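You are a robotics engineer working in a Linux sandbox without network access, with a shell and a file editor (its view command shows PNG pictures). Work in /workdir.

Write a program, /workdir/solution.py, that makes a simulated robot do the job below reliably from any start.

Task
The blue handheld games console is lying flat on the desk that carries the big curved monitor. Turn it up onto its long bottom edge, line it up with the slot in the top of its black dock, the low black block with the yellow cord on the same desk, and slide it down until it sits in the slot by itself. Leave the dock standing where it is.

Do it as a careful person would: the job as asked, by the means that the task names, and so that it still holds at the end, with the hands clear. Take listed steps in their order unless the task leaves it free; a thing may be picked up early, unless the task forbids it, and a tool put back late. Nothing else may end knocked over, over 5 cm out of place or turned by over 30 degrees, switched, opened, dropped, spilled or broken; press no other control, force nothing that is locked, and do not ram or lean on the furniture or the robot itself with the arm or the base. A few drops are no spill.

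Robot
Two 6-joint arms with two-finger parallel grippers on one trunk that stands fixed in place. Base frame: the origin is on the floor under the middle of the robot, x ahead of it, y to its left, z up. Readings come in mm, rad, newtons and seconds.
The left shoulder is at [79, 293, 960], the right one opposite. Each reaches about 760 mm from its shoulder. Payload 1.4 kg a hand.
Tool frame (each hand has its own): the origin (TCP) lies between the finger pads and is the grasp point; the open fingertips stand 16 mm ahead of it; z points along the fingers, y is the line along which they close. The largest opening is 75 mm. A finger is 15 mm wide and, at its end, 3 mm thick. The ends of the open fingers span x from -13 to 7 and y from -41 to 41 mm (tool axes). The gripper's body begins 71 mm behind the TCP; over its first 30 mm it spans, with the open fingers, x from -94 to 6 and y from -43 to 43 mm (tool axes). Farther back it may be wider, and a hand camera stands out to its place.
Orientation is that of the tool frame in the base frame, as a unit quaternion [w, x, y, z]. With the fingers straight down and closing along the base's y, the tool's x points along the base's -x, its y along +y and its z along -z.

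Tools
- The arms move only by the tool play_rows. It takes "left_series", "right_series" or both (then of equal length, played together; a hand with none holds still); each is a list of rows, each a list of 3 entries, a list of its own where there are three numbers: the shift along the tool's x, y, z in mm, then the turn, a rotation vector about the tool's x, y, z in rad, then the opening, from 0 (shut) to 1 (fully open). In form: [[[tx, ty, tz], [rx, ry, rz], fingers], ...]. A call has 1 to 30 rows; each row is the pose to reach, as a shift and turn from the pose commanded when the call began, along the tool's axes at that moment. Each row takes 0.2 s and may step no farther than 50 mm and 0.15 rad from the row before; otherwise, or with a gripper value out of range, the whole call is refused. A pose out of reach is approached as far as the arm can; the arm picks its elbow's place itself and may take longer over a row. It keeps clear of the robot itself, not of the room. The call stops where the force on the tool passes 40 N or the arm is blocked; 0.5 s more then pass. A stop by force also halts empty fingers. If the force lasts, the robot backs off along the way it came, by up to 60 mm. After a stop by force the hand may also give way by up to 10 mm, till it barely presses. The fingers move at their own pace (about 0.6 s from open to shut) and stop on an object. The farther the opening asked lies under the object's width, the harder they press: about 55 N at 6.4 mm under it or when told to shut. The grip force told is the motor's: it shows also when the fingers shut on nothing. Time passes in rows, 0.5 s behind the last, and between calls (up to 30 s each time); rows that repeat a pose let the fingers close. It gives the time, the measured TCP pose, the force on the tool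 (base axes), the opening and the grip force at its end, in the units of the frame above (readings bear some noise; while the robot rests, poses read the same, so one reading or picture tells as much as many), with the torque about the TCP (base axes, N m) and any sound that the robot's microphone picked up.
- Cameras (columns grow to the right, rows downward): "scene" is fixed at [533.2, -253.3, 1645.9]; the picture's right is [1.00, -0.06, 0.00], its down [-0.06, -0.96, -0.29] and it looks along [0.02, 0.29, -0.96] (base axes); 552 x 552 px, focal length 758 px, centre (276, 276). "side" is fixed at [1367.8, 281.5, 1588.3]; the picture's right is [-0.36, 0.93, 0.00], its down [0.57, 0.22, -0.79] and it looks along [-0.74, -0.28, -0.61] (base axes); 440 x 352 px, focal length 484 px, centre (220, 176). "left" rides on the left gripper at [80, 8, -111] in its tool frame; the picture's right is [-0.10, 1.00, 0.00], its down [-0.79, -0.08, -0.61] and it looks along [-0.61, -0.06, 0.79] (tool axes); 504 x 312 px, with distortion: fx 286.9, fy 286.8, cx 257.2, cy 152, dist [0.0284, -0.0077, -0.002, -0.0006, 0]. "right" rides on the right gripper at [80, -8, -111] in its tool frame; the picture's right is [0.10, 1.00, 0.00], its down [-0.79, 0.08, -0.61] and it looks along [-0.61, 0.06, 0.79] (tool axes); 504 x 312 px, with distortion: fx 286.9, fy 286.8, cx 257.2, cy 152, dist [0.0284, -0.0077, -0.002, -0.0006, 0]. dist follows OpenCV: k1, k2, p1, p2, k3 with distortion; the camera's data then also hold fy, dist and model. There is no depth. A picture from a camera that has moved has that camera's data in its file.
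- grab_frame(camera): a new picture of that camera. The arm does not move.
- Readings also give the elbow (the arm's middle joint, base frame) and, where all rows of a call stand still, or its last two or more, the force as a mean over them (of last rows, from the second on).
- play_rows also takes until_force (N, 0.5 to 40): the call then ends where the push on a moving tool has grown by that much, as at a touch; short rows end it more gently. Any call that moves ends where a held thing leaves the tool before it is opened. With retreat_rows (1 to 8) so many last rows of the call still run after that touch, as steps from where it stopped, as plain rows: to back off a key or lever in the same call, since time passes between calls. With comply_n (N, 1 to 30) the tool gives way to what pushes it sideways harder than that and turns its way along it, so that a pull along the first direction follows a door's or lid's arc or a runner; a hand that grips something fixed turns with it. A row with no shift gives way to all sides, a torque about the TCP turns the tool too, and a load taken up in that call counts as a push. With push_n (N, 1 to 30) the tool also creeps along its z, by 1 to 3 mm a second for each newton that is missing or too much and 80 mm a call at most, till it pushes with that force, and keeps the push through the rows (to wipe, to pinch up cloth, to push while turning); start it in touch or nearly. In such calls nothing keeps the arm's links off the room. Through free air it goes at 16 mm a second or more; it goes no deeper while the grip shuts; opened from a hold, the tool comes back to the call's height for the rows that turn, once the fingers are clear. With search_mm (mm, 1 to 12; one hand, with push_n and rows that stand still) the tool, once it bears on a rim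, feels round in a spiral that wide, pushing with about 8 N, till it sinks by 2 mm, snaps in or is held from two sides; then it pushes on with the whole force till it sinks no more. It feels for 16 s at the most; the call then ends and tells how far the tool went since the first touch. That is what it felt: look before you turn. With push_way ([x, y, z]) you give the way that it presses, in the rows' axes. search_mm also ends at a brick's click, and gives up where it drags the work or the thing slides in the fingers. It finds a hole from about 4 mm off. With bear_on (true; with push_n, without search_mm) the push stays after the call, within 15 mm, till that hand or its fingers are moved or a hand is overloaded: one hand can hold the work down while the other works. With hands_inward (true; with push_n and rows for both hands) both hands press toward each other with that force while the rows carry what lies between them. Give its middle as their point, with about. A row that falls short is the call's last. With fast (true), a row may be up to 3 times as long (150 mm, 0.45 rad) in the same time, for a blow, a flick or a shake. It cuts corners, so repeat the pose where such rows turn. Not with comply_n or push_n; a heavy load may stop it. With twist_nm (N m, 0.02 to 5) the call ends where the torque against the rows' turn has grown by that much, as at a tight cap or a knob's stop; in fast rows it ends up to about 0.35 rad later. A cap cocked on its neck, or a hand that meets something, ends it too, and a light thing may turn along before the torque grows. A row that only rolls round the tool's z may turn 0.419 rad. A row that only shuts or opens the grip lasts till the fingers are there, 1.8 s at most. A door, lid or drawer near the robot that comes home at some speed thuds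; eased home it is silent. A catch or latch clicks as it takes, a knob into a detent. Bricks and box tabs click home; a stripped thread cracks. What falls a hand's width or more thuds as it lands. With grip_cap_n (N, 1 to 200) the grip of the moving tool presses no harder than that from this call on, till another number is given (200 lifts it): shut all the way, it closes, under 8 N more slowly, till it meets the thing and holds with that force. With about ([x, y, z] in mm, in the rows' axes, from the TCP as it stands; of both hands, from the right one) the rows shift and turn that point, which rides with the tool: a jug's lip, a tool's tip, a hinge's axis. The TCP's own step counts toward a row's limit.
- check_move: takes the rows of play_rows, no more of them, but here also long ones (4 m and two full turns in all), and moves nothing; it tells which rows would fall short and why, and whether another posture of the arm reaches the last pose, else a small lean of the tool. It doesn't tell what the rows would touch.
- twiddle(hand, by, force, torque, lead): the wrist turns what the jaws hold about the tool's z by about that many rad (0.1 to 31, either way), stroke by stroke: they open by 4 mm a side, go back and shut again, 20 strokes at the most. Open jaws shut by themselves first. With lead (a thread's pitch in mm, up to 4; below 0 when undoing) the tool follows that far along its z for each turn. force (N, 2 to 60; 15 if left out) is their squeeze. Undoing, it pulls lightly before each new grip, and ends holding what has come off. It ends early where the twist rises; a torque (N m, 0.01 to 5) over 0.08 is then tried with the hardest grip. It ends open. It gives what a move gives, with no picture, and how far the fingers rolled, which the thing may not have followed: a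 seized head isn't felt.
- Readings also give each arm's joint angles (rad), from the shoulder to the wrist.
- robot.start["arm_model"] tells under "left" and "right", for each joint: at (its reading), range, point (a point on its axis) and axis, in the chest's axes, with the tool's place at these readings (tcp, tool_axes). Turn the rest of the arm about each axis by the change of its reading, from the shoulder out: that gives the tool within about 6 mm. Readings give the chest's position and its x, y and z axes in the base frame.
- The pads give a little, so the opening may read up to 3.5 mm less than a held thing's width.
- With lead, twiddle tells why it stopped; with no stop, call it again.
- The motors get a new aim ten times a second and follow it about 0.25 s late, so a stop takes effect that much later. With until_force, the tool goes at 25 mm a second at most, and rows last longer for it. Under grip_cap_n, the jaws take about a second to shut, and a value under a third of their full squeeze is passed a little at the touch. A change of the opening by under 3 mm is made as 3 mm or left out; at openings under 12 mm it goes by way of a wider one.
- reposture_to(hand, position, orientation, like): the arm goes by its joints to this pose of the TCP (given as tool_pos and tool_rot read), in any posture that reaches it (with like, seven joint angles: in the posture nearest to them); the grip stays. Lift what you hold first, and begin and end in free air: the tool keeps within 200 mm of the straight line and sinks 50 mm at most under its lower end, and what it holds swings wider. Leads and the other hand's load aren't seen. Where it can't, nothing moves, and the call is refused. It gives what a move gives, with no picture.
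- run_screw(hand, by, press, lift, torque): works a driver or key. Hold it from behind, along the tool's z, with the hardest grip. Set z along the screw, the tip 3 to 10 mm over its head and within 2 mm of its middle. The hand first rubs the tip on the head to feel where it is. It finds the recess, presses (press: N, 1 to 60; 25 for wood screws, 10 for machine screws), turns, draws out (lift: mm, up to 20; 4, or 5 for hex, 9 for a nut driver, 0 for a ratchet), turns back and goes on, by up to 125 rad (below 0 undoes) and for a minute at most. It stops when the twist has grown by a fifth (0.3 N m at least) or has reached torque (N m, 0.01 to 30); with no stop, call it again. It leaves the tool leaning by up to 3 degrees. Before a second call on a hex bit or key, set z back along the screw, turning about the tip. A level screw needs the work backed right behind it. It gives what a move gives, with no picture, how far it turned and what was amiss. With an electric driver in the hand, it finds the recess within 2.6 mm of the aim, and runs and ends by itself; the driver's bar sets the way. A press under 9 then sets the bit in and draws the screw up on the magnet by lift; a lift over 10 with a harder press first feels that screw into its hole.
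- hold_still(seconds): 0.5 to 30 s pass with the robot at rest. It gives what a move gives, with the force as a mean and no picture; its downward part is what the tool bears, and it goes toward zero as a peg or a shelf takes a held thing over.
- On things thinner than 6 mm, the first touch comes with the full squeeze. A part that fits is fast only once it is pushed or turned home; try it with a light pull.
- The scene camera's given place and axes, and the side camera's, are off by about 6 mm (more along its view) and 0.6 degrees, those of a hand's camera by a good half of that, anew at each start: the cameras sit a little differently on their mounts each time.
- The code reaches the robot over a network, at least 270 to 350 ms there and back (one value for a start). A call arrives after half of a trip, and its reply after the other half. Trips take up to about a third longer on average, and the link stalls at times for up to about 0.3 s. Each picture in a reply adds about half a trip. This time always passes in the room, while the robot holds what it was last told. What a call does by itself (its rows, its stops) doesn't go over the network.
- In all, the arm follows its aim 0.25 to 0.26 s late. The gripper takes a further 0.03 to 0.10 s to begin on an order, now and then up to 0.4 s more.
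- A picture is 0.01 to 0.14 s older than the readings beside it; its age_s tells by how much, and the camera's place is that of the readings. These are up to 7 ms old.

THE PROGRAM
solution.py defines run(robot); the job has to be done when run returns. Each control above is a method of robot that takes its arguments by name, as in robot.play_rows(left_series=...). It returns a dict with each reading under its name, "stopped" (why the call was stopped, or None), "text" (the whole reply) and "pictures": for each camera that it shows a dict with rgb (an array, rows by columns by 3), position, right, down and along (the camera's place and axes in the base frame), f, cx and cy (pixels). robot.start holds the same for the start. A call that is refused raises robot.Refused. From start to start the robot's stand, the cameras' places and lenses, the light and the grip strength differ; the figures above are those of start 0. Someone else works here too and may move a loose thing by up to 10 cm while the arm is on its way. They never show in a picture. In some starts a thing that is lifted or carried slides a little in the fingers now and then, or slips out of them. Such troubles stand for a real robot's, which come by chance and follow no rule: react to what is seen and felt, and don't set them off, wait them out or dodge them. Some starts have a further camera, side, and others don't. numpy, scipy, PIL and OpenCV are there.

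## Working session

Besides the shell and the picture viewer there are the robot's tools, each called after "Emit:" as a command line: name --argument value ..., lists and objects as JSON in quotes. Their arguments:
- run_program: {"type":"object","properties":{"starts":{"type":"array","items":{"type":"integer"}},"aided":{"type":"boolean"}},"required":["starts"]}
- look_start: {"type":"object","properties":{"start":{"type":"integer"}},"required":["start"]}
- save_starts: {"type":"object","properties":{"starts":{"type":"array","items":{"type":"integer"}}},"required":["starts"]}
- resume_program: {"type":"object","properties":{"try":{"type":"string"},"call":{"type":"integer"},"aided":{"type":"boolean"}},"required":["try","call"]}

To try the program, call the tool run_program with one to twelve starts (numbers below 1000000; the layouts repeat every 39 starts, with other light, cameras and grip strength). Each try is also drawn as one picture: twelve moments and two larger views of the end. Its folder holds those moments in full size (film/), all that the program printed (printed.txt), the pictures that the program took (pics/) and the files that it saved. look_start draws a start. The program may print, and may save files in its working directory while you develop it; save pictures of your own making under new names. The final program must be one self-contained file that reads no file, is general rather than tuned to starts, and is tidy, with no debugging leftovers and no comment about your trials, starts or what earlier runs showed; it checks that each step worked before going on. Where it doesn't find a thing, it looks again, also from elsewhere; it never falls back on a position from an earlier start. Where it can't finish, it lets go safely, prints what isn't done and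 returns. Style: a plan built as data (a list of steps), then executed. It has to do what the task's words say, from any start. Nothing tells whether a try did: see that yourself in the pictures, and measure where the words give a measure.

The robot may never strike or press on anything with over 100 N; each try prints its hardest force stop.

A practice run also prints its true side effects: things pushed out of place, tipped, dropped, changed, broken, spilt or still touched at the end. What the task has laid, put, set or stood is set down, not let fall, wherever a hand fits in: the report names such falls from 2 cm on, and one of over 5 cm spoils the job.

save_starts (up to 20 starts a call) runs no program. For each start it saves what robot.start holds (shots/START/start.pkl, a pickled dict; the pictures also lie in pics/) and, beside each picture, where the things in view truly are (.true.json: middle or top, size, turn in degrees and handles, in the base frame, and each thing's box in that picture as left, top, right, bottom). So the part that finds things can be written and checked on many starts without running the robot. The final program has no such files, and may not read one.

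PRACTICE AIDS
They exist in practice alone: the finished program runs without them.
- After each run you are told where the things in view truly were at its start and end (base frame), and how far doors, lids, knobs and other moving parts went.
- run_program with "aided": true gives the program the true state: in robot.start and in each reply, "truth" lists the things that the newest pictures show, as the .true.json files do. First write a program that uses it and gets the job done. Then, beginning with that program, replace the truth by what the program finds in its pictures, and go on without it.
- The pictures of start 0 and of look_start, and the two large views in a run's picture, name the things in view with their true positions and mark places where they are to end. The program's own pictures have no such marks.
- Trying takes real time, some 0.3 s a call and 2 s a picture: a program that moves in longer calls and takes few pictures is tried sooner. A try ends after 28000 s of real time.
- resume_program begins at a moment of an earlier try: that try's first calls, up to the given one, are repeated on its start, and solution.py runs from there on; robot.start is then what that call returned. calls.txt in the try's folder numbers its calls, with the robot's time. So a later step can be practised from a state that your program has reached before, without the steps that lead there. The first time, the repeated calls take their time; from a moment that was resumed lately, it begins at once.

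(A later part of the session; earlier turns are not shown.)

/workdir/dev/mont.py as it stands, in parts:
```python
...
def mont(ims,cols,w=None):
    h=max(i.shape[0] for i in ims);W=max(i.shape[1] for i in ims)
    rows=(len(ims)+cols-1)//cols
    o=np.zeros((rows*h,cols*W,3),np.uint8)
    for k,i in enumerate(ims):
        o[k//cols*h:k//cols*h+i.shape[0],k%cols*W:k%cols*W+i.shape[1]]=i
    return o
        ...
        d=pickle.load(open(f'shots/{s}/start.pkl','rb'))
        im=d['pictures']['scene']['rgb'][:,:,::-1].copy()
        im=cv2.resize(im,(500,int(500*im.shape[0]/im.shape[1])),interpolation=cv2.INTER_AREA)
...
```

View /workdir/dev/m0.jpg

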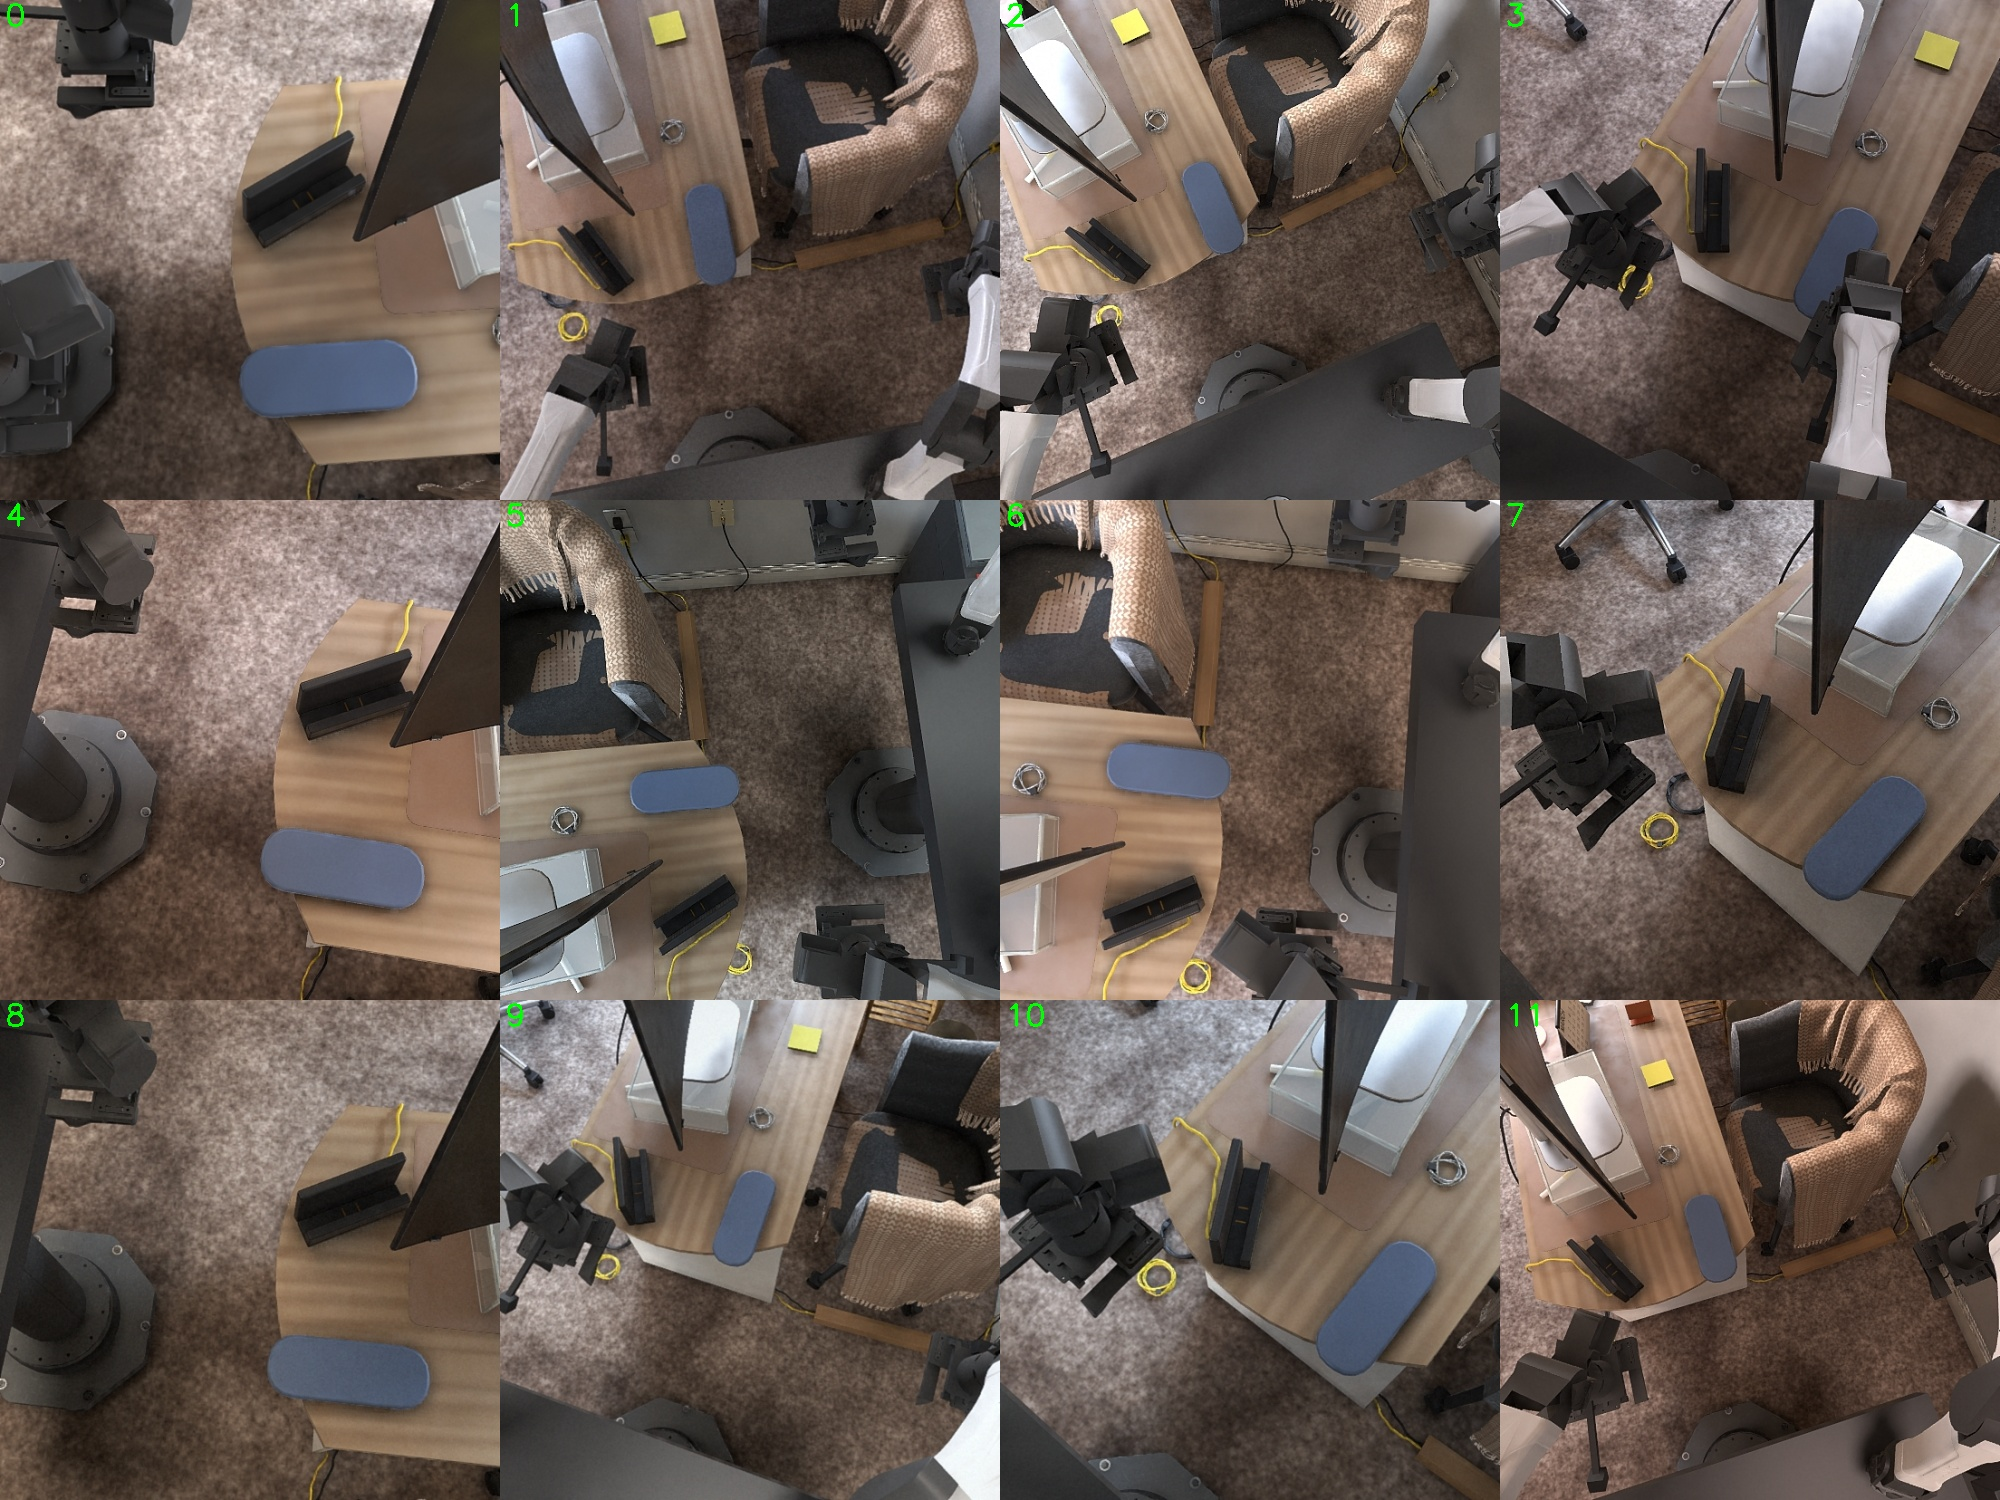

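View /workdir/dev/m1.jpg

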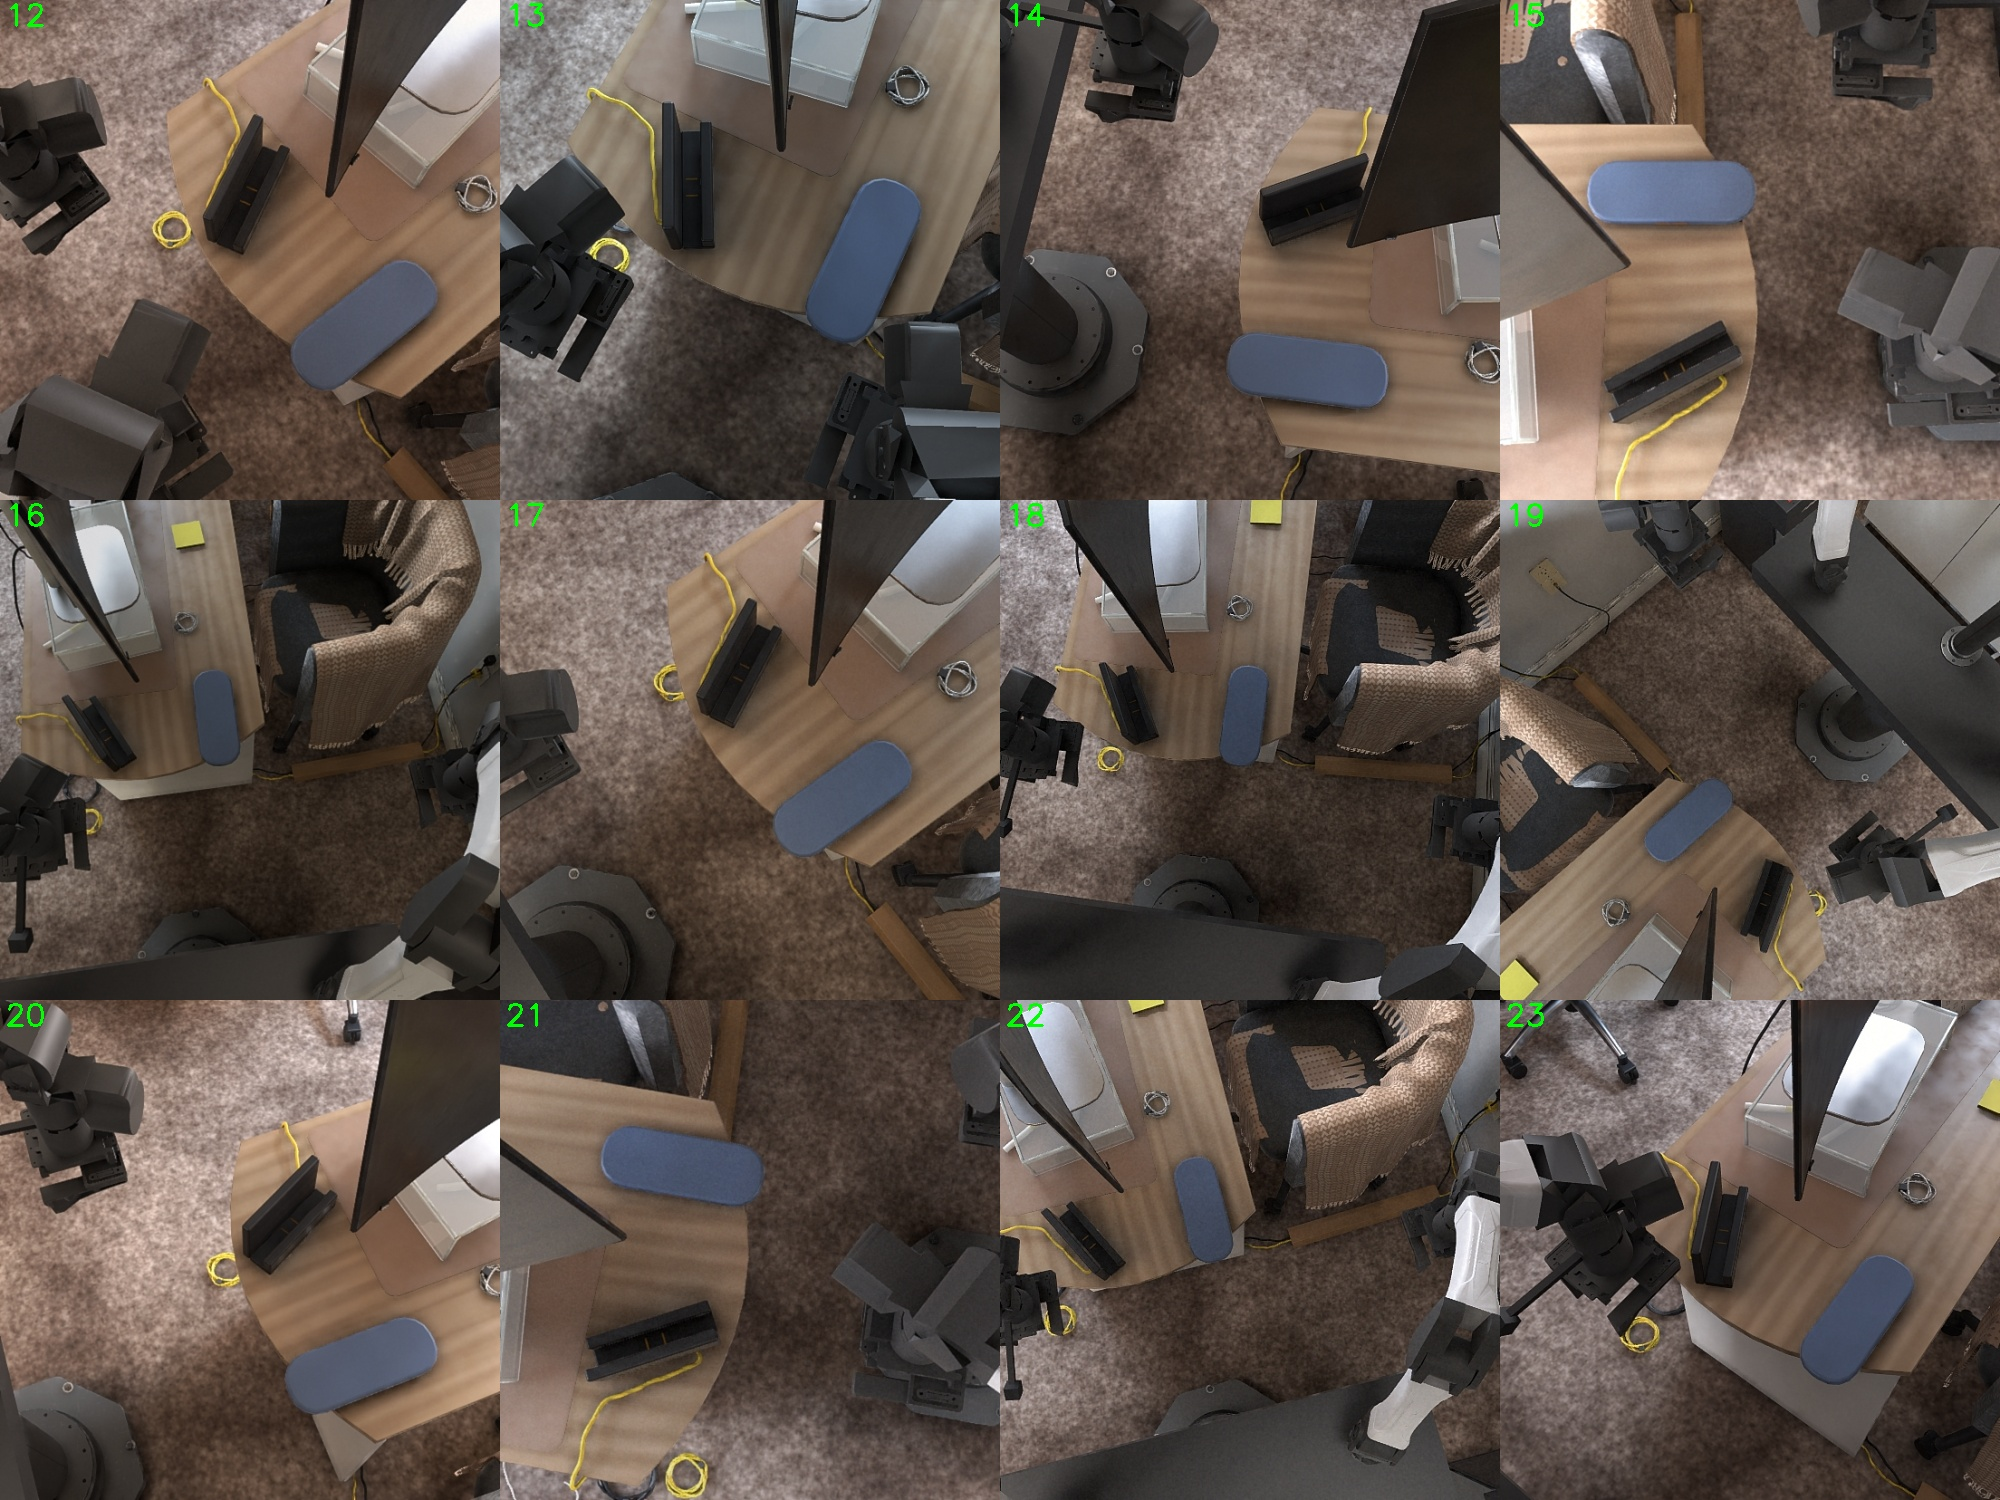

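```bash
cd /workdir; cat > dev/cam.py <<'E'
import numpy as np,cv2,pickle,json
def proj(p,P):
    P=np.asarray(P,float);d=P-np.asarray(p['position'])
    z=d@np.asarray(p['along']);x=d@np.asarray(p['right'])/z;y=d@np.asarray(p['down'])/z
    if 'dist' in p:
        k1,k2,p1,p2,k3=p['dist'];r=x*x+y*y;s=1+k1*r+k2*r*r+k3*r**3
        x,y=x*s+2*p1*x*y+p2*(r+2*x*x),y*s+p1*(r+2*y*y)+2*p2*x*y
    return np.stack([p['f']*x+p['cx'],p.get('fy',p['f'])*y+p['cy']],-1)
def rect(p,z,x0,x1,y0,y1,s):
    # picture up = +x, left = +y
    xs=np.arange(x1,x0,-1/s);ys=np.arange(y1,y0,-1/s)
    X,Y=np.meshgrid(xs,ys,indexing='ij')
    uv=proj(p,np.stack([X,Y,np.full_like(X,z)],-1)).astype(np.float32)
    return cv2.remap(p['rgb'],uv[...,0]-.5,uv[...,1]-.5,cv2.INTER_CUBIC)
def load(s):
    d=pickle.load(open(f'/workdir/shots/{s}/start.pkl','rb'))
    t=json.load(open(f'/workdir/shots/{s}/pics/000_scene.true.json'))
    return d,{x['name']:x for x in t['things']}
E
cat > dev/v1.py <<'E'
import sys;sys.path.insert(0,'dev')
from cam import *;from mont import mont
ims=[]
for s in (13,21,24,32,0,34):
    d,T=load(s);p=d['pictures']['scene'];b=T['console dock']['box']
    cx,cy=(b[0]+b[2])//2,(b[1]+b[3])//2
    im=cv2.getRectSubPix(p['rgb'],(190,190),(cx,cy))
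    im=(255*(im/255.)**0.5).astype(np.uint8)
    ims.append(cv2.resize(im,None,fx=3.2,fy=3.2,interpolation=cv2.INTER_CUBIC)[:,:,::-1])
cv2.imwrite('dev/a.jpg',mont(ims,3))
ims=[]
for s in (13,32):
    d,T=load(s);p=d['pictures']['scene'];c=np.array(T['handheld console']['centre'])
    im=rect(p,720,c[0]-200,c[0]+300,c[1]-200,c[1]+450,1.4)[:,:,::-1].copy()
    for x in range(-200,300,50): cv2.line(im,(0,int((300-x)*1.4)),(2000,int((300-x)*1.4)),(0,255,0),1);cv2.putText(im,str(x),(0,int((300-x)*1.4)),0,.5,(0,255,255))
    for y in range(-200,450,50): cv2.line(im,(int((450-y)*1.4),0),(int((450-y)*1.4),2000),(0,255,0),1);cv2.putText(im,str(y),(int((450-y)*1.4),15),0,.5,(0,255,255))
    ims.append(im)
cv2.imwrite('dev/b.jpg',mont(ims,2))
E
python3 dev/v1.py
```

```text
(no output)
```

View /workdir/dev/a.jpg

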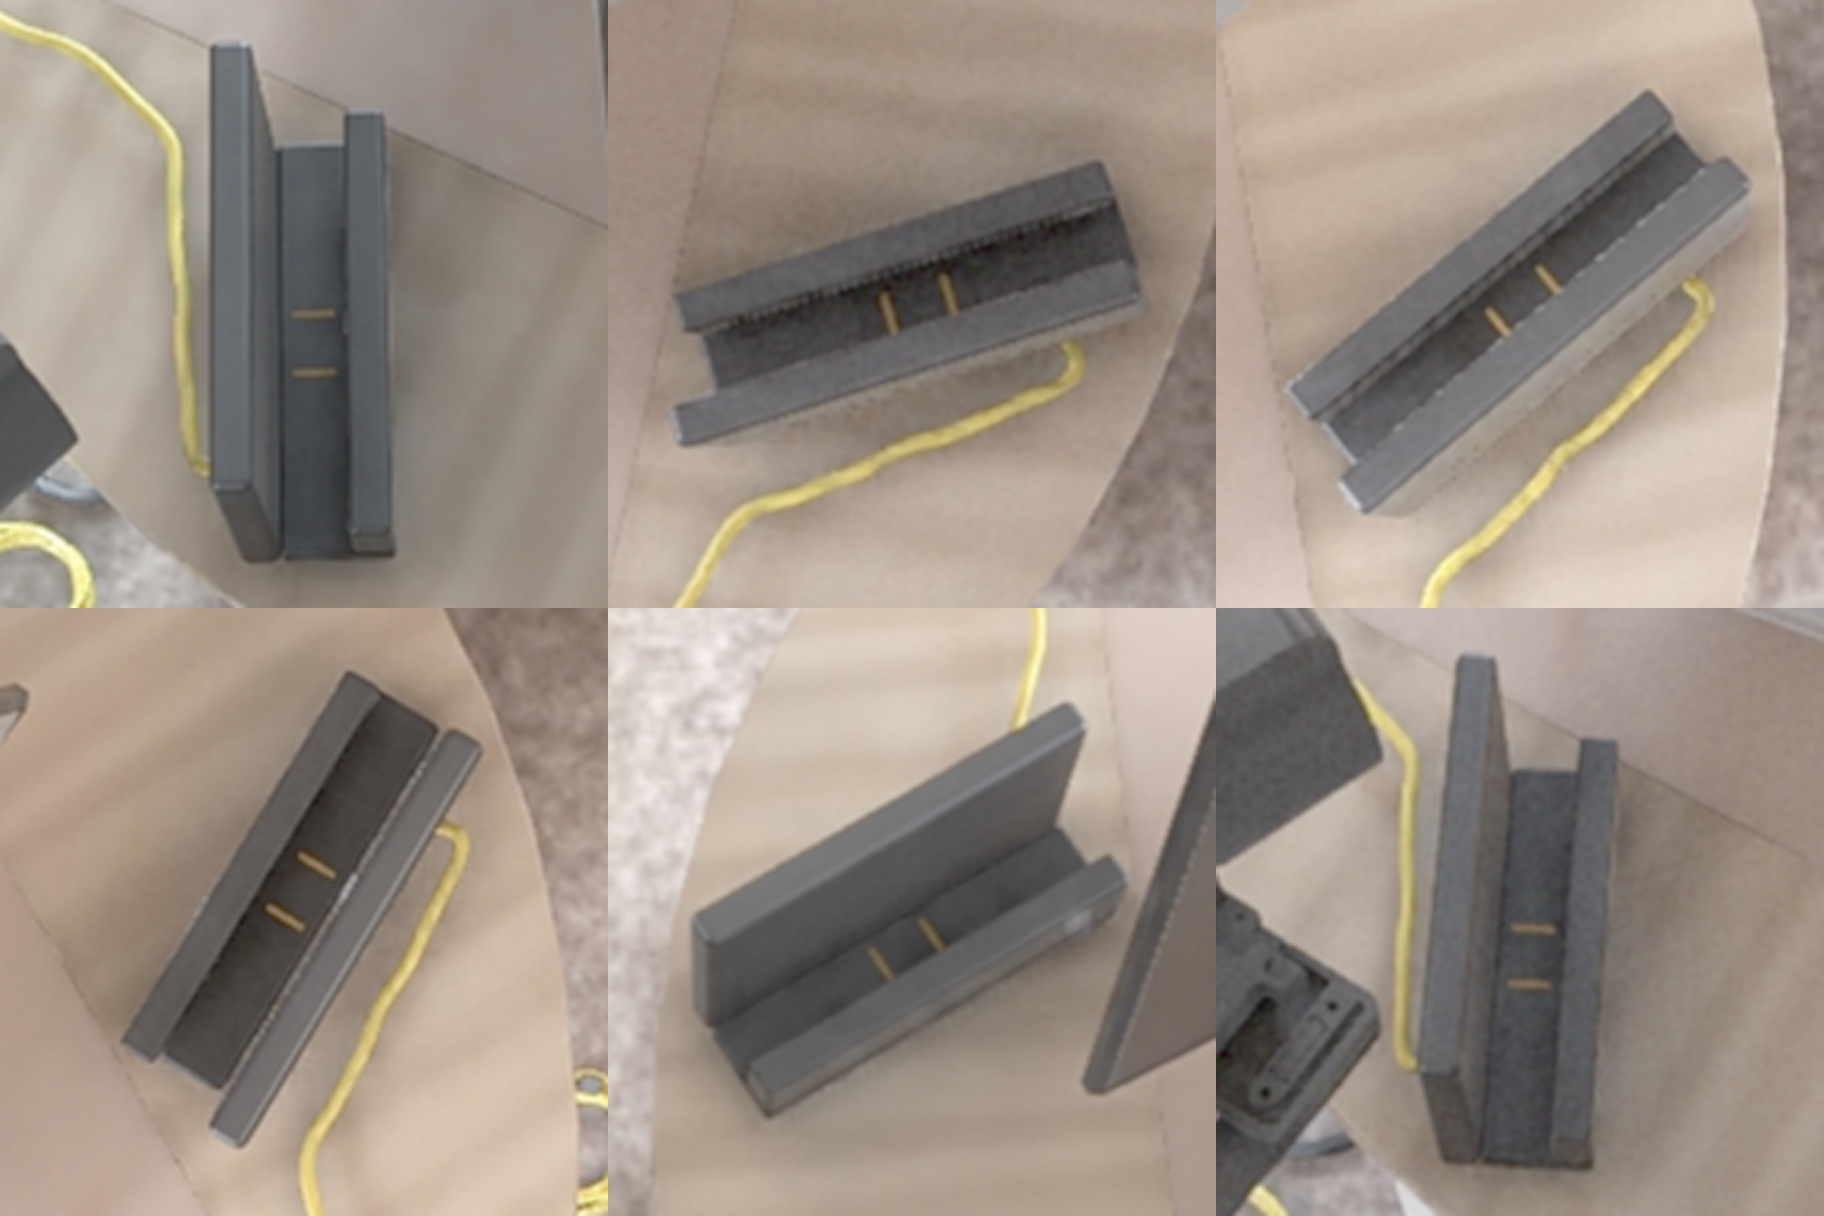

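View /workdir/dev/b.jpg

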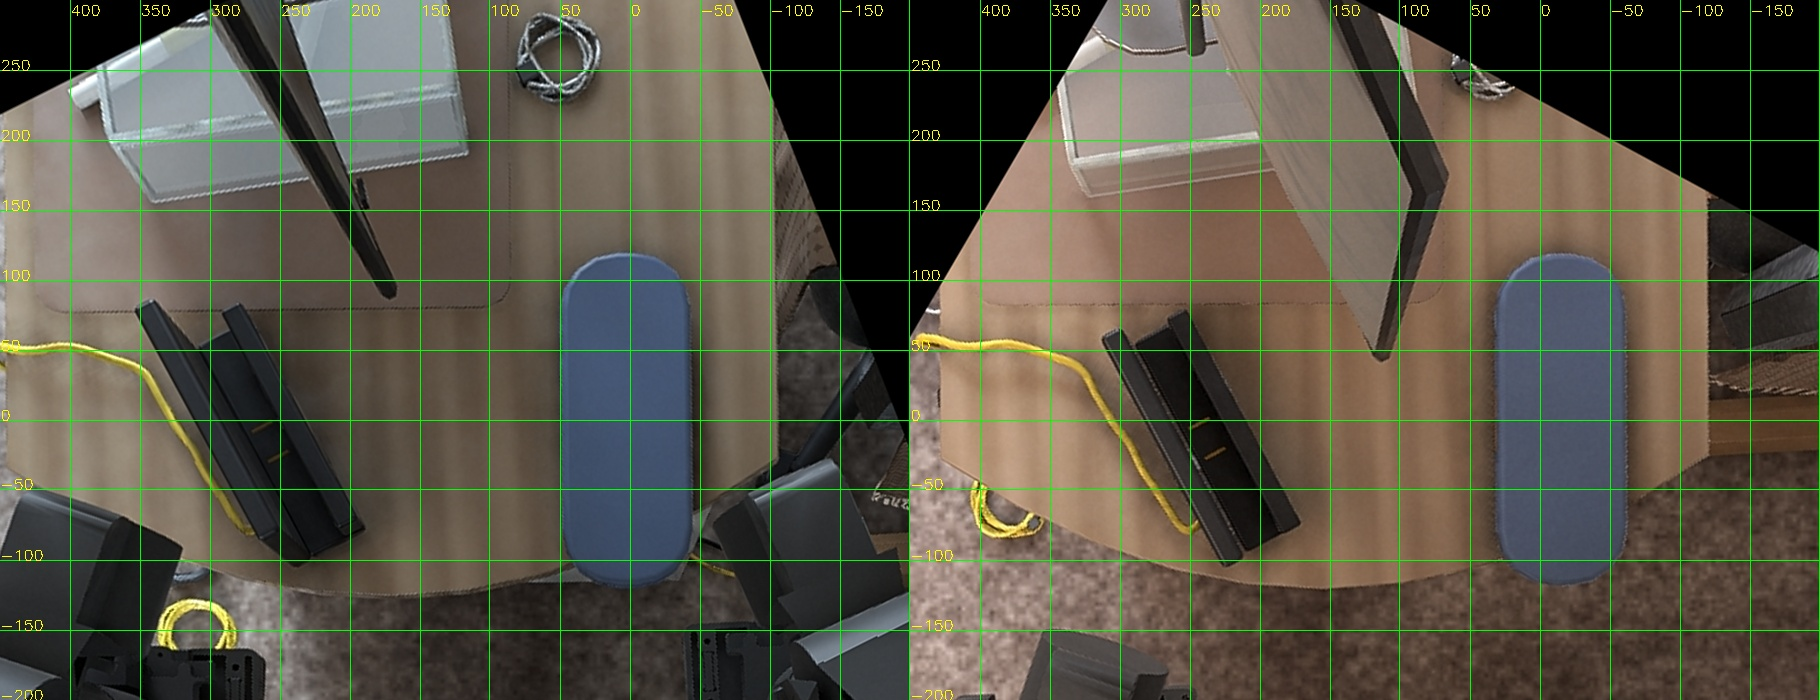

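```bash
cd /workdir; cat > dev/kin.py <<'E'
import numpy as np,pickle
from scipy.spatial.transform import Rotation as Ro
from scipy.optimize import least_squares
class Arm:
    def __init__(s,start,hand):
        m=start['arm_model'][hand]
        s.at=np.array(m['at']);s.rng=np.array(m['range']);s.pt=np.array(m['point']);s.ax=np.array(m['axis'])
        s.tcp=np.array(m['tcp']);s.R0=np.array(m['tool_axes']).T
        s.c=np.array(start['chest position']);s.free=[0,1,3,4,5,6]
    def fk(s,q,links=False):
        R=np.eye(3);t=np.zeros(3);pts=[]
        for i in s.free:
            a=s.ax[i]/np.linalg.norm(s.ax[i]);Ri=Ro.from_rotvec(a*(q[i]-s.at[i])).as_matrix()
            pts.append(R@s.pt[i]+t+s.c)
            t=t+R@(s.pt[i]-Ri@s.pt[i]);R=R@Ri
        if links: return pts
        return R@s.tcp+t+s.c,R@s.R0
    def ik(s,p,R,q0):
        def f(x):
            q=np.zeros(7);q[s.free]=x;pp,RR=s.fk(q)
            return np.r_[pp-p,200*Ro.from_matrix(RR@R.T).as_rotvec()]
        lo,hi=s.rng[s.free].T
        r=least_squares(f,np.clip(np.array(q0)[s.free],lo+1e-3,hi-1e-3),bounds=(lo,hi))
        q=np.zeros(7);q[s.free]=r.x
        return q,np.linalg.norm(r.fun)
    def allik(s,p,R,n=25):
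        out=[];rs=np.random.RandomState(0)
        for k in range(n):
            q0=rs.uniform(s.rng[:,0],s.rng[:,1]) if k else s.at
            q,e=s.ik(p,R,q0)
            if e<1 and not any(np.abs(q-o).max()<.05 for o in out): out.append(q)
        return out
def tool(yaw,pitch,roll):
    "yaw: heading of fingers, pitch: down positive, roll 0: tool x down"
    B=np.array([[0,0,-1],[0,1,0],[1,0,0.]]).T
    return Ro.from_euler('ZYX',[yaw,pitch,roll],degrees=True).as_matrix()@B
if __name__=='__main__':
    np.set_printoptions(precision=2,suppress=True)
    d=pickle.load(open('/workdir/shots/3/start.pkl','rb'))
    A=Arm(d,'right');L=Arm(d,'left')
    print(A.fk(A.at),d['right_tool_pos'])
    for cx,cy in((640,-166),(640,-66),(590,-116)):
      print('--',cx,cy)
      for yaw in(0,25,45):
        for roll in(90,-90):
          print('pick',yaw,roll,A.allik(np.array([cx-105,cy-10,729]),tool(yaw,0,roll),8))
      dc=np.array([cx-12,cy+251,778.]);u=np.array([np.cos(.489),np.sin(.489),0])
      for pitch in (0,25,45):
        for roll in (0,180):
          print('dock R',pitch,roll,A.allik(dc-105*u,tool(28,pitch,roll),8),'L',L.allik(dc-105*u,tool(28,pitch,roll),8))
E
time python3 dev/kin.py
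```

```text
(array([ 383.1, -192.1,  922.5]), array([[-1.  , -0.  ,  0.01],
       [-0.  ,  1.  ,  0.01],
       [-0.01,  0.01, -1.  ]])) [383.1, -192.1, 922.4]
-- 640 -166
pick 0 90 []
pick 0 -90 []
pick 25 90 []
pick 25 -90 []
pick 45 90 []
pick 45 -90 []
dock R 0 0 [array([ 0.67,  1.18,  0.  ,  1.88, -1.49,  1.75,  0.  ])] L [array([ 0.81,  1.27,  0.  ,  1.58, -1.28,  2.87,  0.  ])]
dock R 0 180 [] L []
dock R 25 0 [array([ 0.65,  0.92,  0.  ,  1.8 , -0.71,  1.72,  0.07])] L [array([0.74, 1.  , 0.  , 1.47, 0.05, 2.59, 0.87])]
dock R 25 180 [] L []
dock R 45 0 [array([ 0.64,  0.94,  0.  ,  1.45, -0.02,  1.68,  0.11])] L [array([0.65, 1.01, 0.  , 1.22, 0.51, 2.27, 1.  ])]
dock R 45 180 [] L [array([ 0.77,  1.08,  0.  ,  1.35,  0.41,  2.31, -2.  ])]
-- 640 -66
pick 0 90 []
pick 0 -90 []
pick 25 90 []
pick 25 -90 []
pick 45 90 []
pick 45 -90 []
dock R 0 0 [array([ 0.83,  1.29,  0.  ,  1.51, -1.23,  1.91,  0.  ])] L [array([ 0.64,  1.17,  0.  ,  1.93, -1.52,  2.7 ,  0.  ])]
dock R 0 180 [] L []
dock R 25 0 [array([ 0.81,  1.1 ,  0.  ,  1.39, -0.46,  1.86,  0.14])] L [array([ 0.56,  0.83,  0.  ,  1.89, -0.39,  2.48,  0.64])]
dock R 25 180 [] L []
dock R 45 0 [array([0.78, 1.22, 0.  , 0.87, 0.28, 1.78, 0.21])] L [array([0.47, 0.81, 0.  , 1.65, 0.17, 2.19, 0.79])]
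dock R 45 180 [] L []
-- 590 -116
pick 0 90 []
pick 0 -90 []
pick 25 90 []
pick 25 -90 []
pick 45 90 []
pick 45 -90 []
dock R 0 0 [array([ 0.84,  1.17,  0.  ,  1.9 , -1.5 ,  1.92,  0.  ])] L [array([ 0.81,  1.16,  0.  ,  1.95, -1.54,  2.87,  0.  ])]
dock R 0 180 [] L []
dock R 25 0 [array([ 0.81,  0.91,  0.  ,  1.82, -0.71,  1.86,  0.14])] L [array([ 0.73,  0.81,  0.  ,  1.89, -0.19,  2.59,  0.86])]
dock R 25 180 [] L []
dock R 45 0 [array([ 0.78,  0.92,  0.  ,  1.48, -0.02,  1.78,  0.21])] L [array([0.63, 0.77, 0.  , 1.7 , 0.26, 2.26, 0.97])]
dock R 45 180 [] L [array([ 0.77,  0.88,  0.  ,  1.8 ,  0.16,  2.31, -2.  ])]
real	0m11.126s
user	0m11.155s
sys	0m0.047s
```

```bash
cd /workdir; cat > dev/k2.py <<'E'
import sys;sys.path.insert(0,'dev')
from kin import *
np.set_printoptions(precision=2,suppress=True)
d=pickle.load(open('/workdir/shots/3/start.pkl','rb'))
for hand in('right','left'):
  A=Arm(d,hand)
  for cx,cy in((640,-166),(640,-66),(590,-116),(640,-116)):
    print('--',hand,cx,cy)
    for yaw in((-20,0,25,45,60,80) if hand=='right' else (-50,-30,0,20)):
      for roll in(-90,90):
        for pitch in range(0,40,2):
          q,e=A.ik(np.array([cx-105,cy-10,729]),tool(yaw,pitch,roll),[.3,1.2,0,1.9,-1.4,1.57,np.radians(roll)*(1 if hand=='right' else -1)])
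          if e<1: print(yaw,roll,'min pitch',pitch,q);break
        else: print(yaw,roll,'none',q,e)
E
time python3 dev/k2.py
```

```text
-- right 640 -166
-20 -90 min pitch 4 [ 0.59  1.43  0.    1.77 -1.51  2.5  -1.48]
-20 90 min pitch 14 [ 0.42  1.24  0.    2.15 -1.48  2.31  1.8 ]
0 -90 min pitch 12 [ 0.49  1.29  0.    2.06 -1.54  2.05 -1.46]
0 90 min pitch 18 [ 0.25  1.2   0.    2.22 -1.52  1.81  1.65]
25 -90 min pitch 18 [ 0.3   1.2   0.    2.22 -1.53  1.44 -1.61]
25 90 min pitch 14 [ 0.05  1.26  0.    2.1  -1.53  1.19  1.47]
45 -90 min pitch 14 [ 0.12  1.25  0.    2.17 -1.54  0.93 -1.76]
45 90 min pitch 6 [-0.06  1.39  0.    1.84 -1.51  0.73  1.45]
60 -90 min pitch 8 [ 0.01  1.33  0.    2.03 -1.51  0.55 -1.8 ]
60 90 min pitch 0 [-0.1   1.53  0.    1.55 -1.51  0.43  1.57]
80 -90 min pitch 2 [-0.08  1.39  0.    1.77 -1.24  0.1  -1.92]
80 90 min pitch 0 [-0.1   1.64  0.    1.18 -1.25  0.08  1.57]
-- right 640 -66
-20 -90 min pitch 0 [ 0.77  1.58  0.    1.37 -1.38  2.69 -1.57]
-20 90 min pitch 6 [ 0.67  1.38  0.    1.86 -1.47  2.58  1.74]
0 -90 min pitch 4 [ 0.71  1.44  0.    1.73 -1.5   2.28 -1.51]
0 90 min pitch 12 [ 0.52  1.29  0.    2.03 -1.51  2.08  1.69]
25 -90 min pitch 12 [ 0.56  1.3   0.    2.01 -1.53  1.7  -1.54]
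25 90 min pitch 12 [ 0.32  1.3   0.    2.01 -1.53  1.46  1.55]
45 -90 min pitch 12 [ 0.4   1.29  0.    2.04 -1.54  1.2  -1.66]
45 90 min pitch 6 [ 0.19  1.4   0.    1.81 -1.51  0.98  1.5 ]
60 -90 min pitch 8 [ 0.28  1.35  0.    1.96 -1.54  0.82 -1.71]
60 90 min pitch 0 [ 0.13  1.53  0.    1.54 -1.51  0.66  1.57]
80 -90 min pitch 2 [ 0.17  1.46  0.    1.71 -1.5   0.34 -1.67]
80 90 min pitch 0 [ 0.11  1.64  0.    1.18 -1.25  0.28  1.57]
-- right 590 -116
-20 -90 min pitch 4 [ 0.76  1.41  0.    1.81 -1.5   2.68 -1.43]
-20 90 min pitch 12 [ 0.63  1.26  0.    2.21 -1.53  2.52  1.87]
0 -90 min pitch 14 [ 0.69  1.25  0.    2.13 -1.49  2.24 -1.37]
0 90 min pitch 22 [ 0.45  1.13  0.    2.35 -1.49  1.98  1.75]
25 -90 min pitch 22 [ 0.51  1.14  0.    2.33 -1.52  1.64 -1.54]
25 90 min pitch 20 [ 0.22  1.17  0.    2.3  -1.54  1.37  1.5 ]
45 -90 min pitch 22 [ 0.33  1.13  0.    2.35 -1.49  1.15 -1.75]
45 90 min pitch 14 [ 0.08  1.25  0.    2.13 -1.49  0.89  1.37]
60 -90 min pitch 16 [ 0.19  1.2   0.    2.27 -1.48  0.75 -1.88]
60 90 min pitch 6 [ 0.02  1.37  0.    1.89 -1.5   0.56  1.4 ]
80 -90 min pitch 4 [ 0.05  1.36  0.    2.   -1.49  0.24 -1.86]
80 90 min pitch 0 [ 0.01  1.54  0.    1.51 -1.48  0.18  1.57]
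-- right 640 -116
-20 -90 min pitch 0 [ 0.68  1.53  0.    1.56 -1.52  2.6  -1.57]
-20 90 min pitch 10 [ 0.55  1.3   0.    2.02 -1.48  2.45  1.79]
0 -90 min pitch 8 [ 0.61  1.36  0.    1.91 -1.53  2.18 -1.47]
0 90 min pitch 16 [ 0.39  1.23  0.    2.15 -1.5   1.95  1.68]
25 -90 min pitch 16 [ 0.44  1.23  0.    2.13 -1.52  1.57 -1.57]
25 90 min pitch 14 [ 0.19  1.26  0.    2.08 -1.52  1.33  1.51]
45 -90 min pitch 14 [ 0.27  1.26  0.    2.13 -1.53  1.07 -1.71]
45 90 min pitch 6 [ 0.07  1.39  0.    1.84 -1.53  0.86  1.48]
60 -90 min pitch 10 [ 0.15  1.3   0.    2.03 -1.48  0.69 -1.78]
60 90 min pitch 0 [ 0.02  1.53  0.    1.56 -1.52  0.54  1.57]
80 -90 min pitch 2 [ 0.04  1.44  0.    1.75 -1.46  0.22 -1.73]
80 90 min pitch 0 [ 0.01  1.63  0.    1.2  -1.26  0.18  1.57]
-- left 640 -166
-50 -90 min pitch 0 [ 0.67  1.7   0.    1.   -1.13  1.37  1.57]
-50 90 min pitch 0 [ 0.84  1.67  0.    1.09 -1.19  1.54 -1.57]
-30 -90 min pitch 0 [ 0.79  1.66  0.    1.12 -1.21  1.83  1.57]
-30 90 min pitch 0 [ 0.95  1.77  0.    0.84 -1.03  2.   -1.57]
0 -90 min pitch 0 [ 0.95  1.77  0.    0.83 -1.03  2.52  1.57]
0 90 none [ 0.98  1.72  0.    0.24  0.43  2.23 -0.92] 32.66954691220483
20 -90 none [ 0.91  1.47  0.    0.89 -0.06  2.45  2.06] 80.11673365244194
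20 90 none [ 0.99  1.7   0.    0.24  0.53  2.35 -0.65] 72.09866897869036
-- left 640 -66
-50 -90 min pitch 0 [ 0.5   1.57  0.    1.4  -1.4   1.2   1.57]
-50 90 min pitch 0 [ 0.69  1.54  0.    1.54 -1.5   1.39 -1.57]
-30 -90 min pitch 0 [ 0.62  1.54  0.    1.53 -1.5   1.67  1.57]
-30 90 min pitch 0 [ 0.82  1.56  0.    1.44 -1.43  1.87 -1.57]
0 -90 min pitch 0 [ 0.82  1.56  0.    1.43 -1.42  2.39  1.57]
0 90 min pitch 0 [ 0.94  1.73  0.    0.93 -1.09  2.51 -1.57]
20 -90 min pitch 0 [ 0.91  1.65  0.    1.16 -1.23  2.83  1.57]
20 90 none [ 0.9   1.69  0.    0.24  0.72  2.39 -0.57] 17.821585806408603
-- left 590 -116
-50 -90 min pitch 0 [ 0.65  1.55  0.    1.49 -1.46  1.35  1.57]
-50 90 min pitch 0 [ 0.85  1.53  0.    1.54 -1.51  1.55 -1.57]
-30 -90 min pitch 0 [ 0.79  1.53  0.    1.56 -1.52  1.84  1.57]
-30 90 min pitch 0 [ 0.97  1.57  0.    1.39 -1.39  2.02 -1.57]
0 -90 min pitch 0 [ 0.98  1.57  0.    1.39 -1.39  2.55  1.57]
0 90 min pitch 0 [ 1.07  1.8   0.    0.76 -0.99  2.64 -1.57]
20 -90 min pitch 0 [ 1.05  1.69  0.    1.04 -1.16  2.97  1.57]
20 90 none [ 1.01  1.69  0.    0.24  0.78  2.42 -0.46] 29.77294199010759
-- left 640 -116
-50 -90 min pitch 0 [ 0.59  1.62  0.    1.24 -1.29  1.29  1.57]
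-50 90 min pitch 0 [ 0.77  1.59  0.    1.35 -1.36  1.47 -1.57]
-30 -90 min pitch 0 [ 0.71  1.58  0.    1.36 -1.37  1.76  1.57]
-30 90 min pitch 0 [ 0.89  1.63  0.    1.19 -1.26  1.94 -1.57]
0 -90 min pitch 0 [ 0.89  1.63  0.    1.19 -1.25  2.46  1.57]
0 90 min pitch 4 [ 0.99  1.9   0.    0.43 -0.63  2.56 -1.47]
20 -90 min pitch 0 [ 0.97  1.8   0.    0.77 -0.99  2.89  1.57]
20 90 none [ 0.94  1.7   0.    0.24  0.63  2.38 -0.61] 44.35619016978866
real	0m7.002s
user	0m7.143s
sys	0m0.036s
```

```bash
cd /workdir; cat > dev/base.py <<'E'
import numpy as np, cv2, pickle, json
from scipy.spatial.transform import Rotation as Ro
np.set_printoptions(precision=2,suppress=True,linewidth=200)
def tool(yaw,pitch,roll):
    B=np.array([[0,0,-1],[0,1,0],[1,0,0.]]).T
    return Ro.from_euler('ZYX',[yaw,pitch,roll],degrees=True).as_matrix()@B
def ypr(R):
    B=np.array([[0,0,-1],[0,1,0],[1,0,0.]]).T
    return Ro.from_matrix(R@B.T).as_euler('ZYX',degrees=True)
class Rig:
    def __init__(s,robot):
        s.r=robot;s.last=robot.start;s.open={'left':1.,'right':1.};s.n=0;s.log=[]
    def pose(s,h):
        q=s.last[h+'_tool_rot']
        return np.array(s.last[h+'_tool_pos'],float),Ro.from_quat([q[1],q[2],q[3],q[0]]).as_matrix()
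    def take(s,o):
        s.last={**s.last,**o};return o
    def move(s,h,p=None,R=None,step=35,turn=.11,fingers=None,**kw):
        p0,R0=s.pose(h)
        p=p0 if p is None else np.array(p,float);R=R0 if R is None else R
        if fingers is not None: s.open[h]=fingers
        d=R0.T@(p-p0);w=Ro.from_matrix(R0.T@R).as_rotvec()
        n=int(max(1,np.ceil(np.linalg.norm(d)/step),np.ceil(np.linalg.norm(w)/turn)))
        n=min(n,30)
        rows=[[(d*k/n).tolist(),(w*k/n).tolist(),s.open[h]] for k in range(1,n+1)]
        o=s.take(s.r.play_rows(**{h+'_series':rows},**kw))
        p1,R1=s.pose(h)
        print(h,'move',p,'got',p1,'rot err',np.degrees(Ro.from_matrix(R1@R.T).as_rotvec()),'F',o.get(h+'_contact_force'),'T',o.get(h+'_ft_torque'),'gap',o.get(h+'_finger_gap'),o.get(h+'_finger_force'),'stop',o['stopped'],'q',o.get(h+'_joint angles'))
        return o
    def grip(s,h,f,**kw):
        s.open[h]=f
        o=s.take(s.r.play_rows(**{h+'_series':[[[0,0,0],[0,0,0],f]]*3},**kw))
        print(h,'grip',f,'gap',o.get(h+'_finger_gap'),o.get(h+'_finger_force'),'F',o.get(h+'_contact_force'),o['stopped'],s.pose(h)[0])
        return o
    def look(s,cam,tag=''):
        o=s.take(s.r.grab_frame(camera=cam))
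        T={t['name']:t for t in (o.get('truth') or [])} if isinstance(o.get('truth'),list) else o.get('truth')
        rec={k:v for k,v in s.last.items() if k not in('pictures','arm_model')};rec['pic']=o['pictures'][cam];rec['cam']=cam;rec['tag']=tag
        pickle.dump(rec,open(f'rec_{s.n:03d}_{cam}.pkl','wb'));s.n+=1
        if T and isinstance(T,dict) and 'handheld console' in T:
            c=T['handheld console'];print('  truth',tag,{k:v for k,v in c.items() if k not in('name','box')})
        return o['pictures'][cam],T
E
cat > dev/e1.py <<'E'
def run(robot):
    g=Rig(robot)
    print(type(robot.start['truth']),robot.start['truth'])
    print([a for a in dir(robot) if not a.startswith('_')])
    T={t['name']:t for t in robot.start['truth']} if isinstance(robot.start['truth'],list) else None
    c=np.array([640,-116,729.])
    o=g.move('right',c+[-170,-120,120],tool(60,50,0));print(o['text']);print(o.keys(),o['pictures'].keys())
    g.look('right');
    g.move('right',c+[-170,-120,60],tool(60,30,90))
    g.look('right');g.look('scene')
    g.move('right',c+[-140,-90,0],tool(62,0,90))
    g.move('right',c+[-140,-90,0],tool(62,0,90))
    g.look('right');g.look('scene');g.look('side')
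    g.move('left',c+[-170,140,120],tool(-30,60,0))
    g.look('left')
    g.move('left',c+[-190,110,50],tool(-35,30,0))
    g.look('left')
    g.move('left',c+[-190,110,0],tool(-35,5,0))
    g.look('left');g.look('scene');g.look('side')
E
cat dev/base.py dev/e1.py > solution.py
```

```text
(no output)
```

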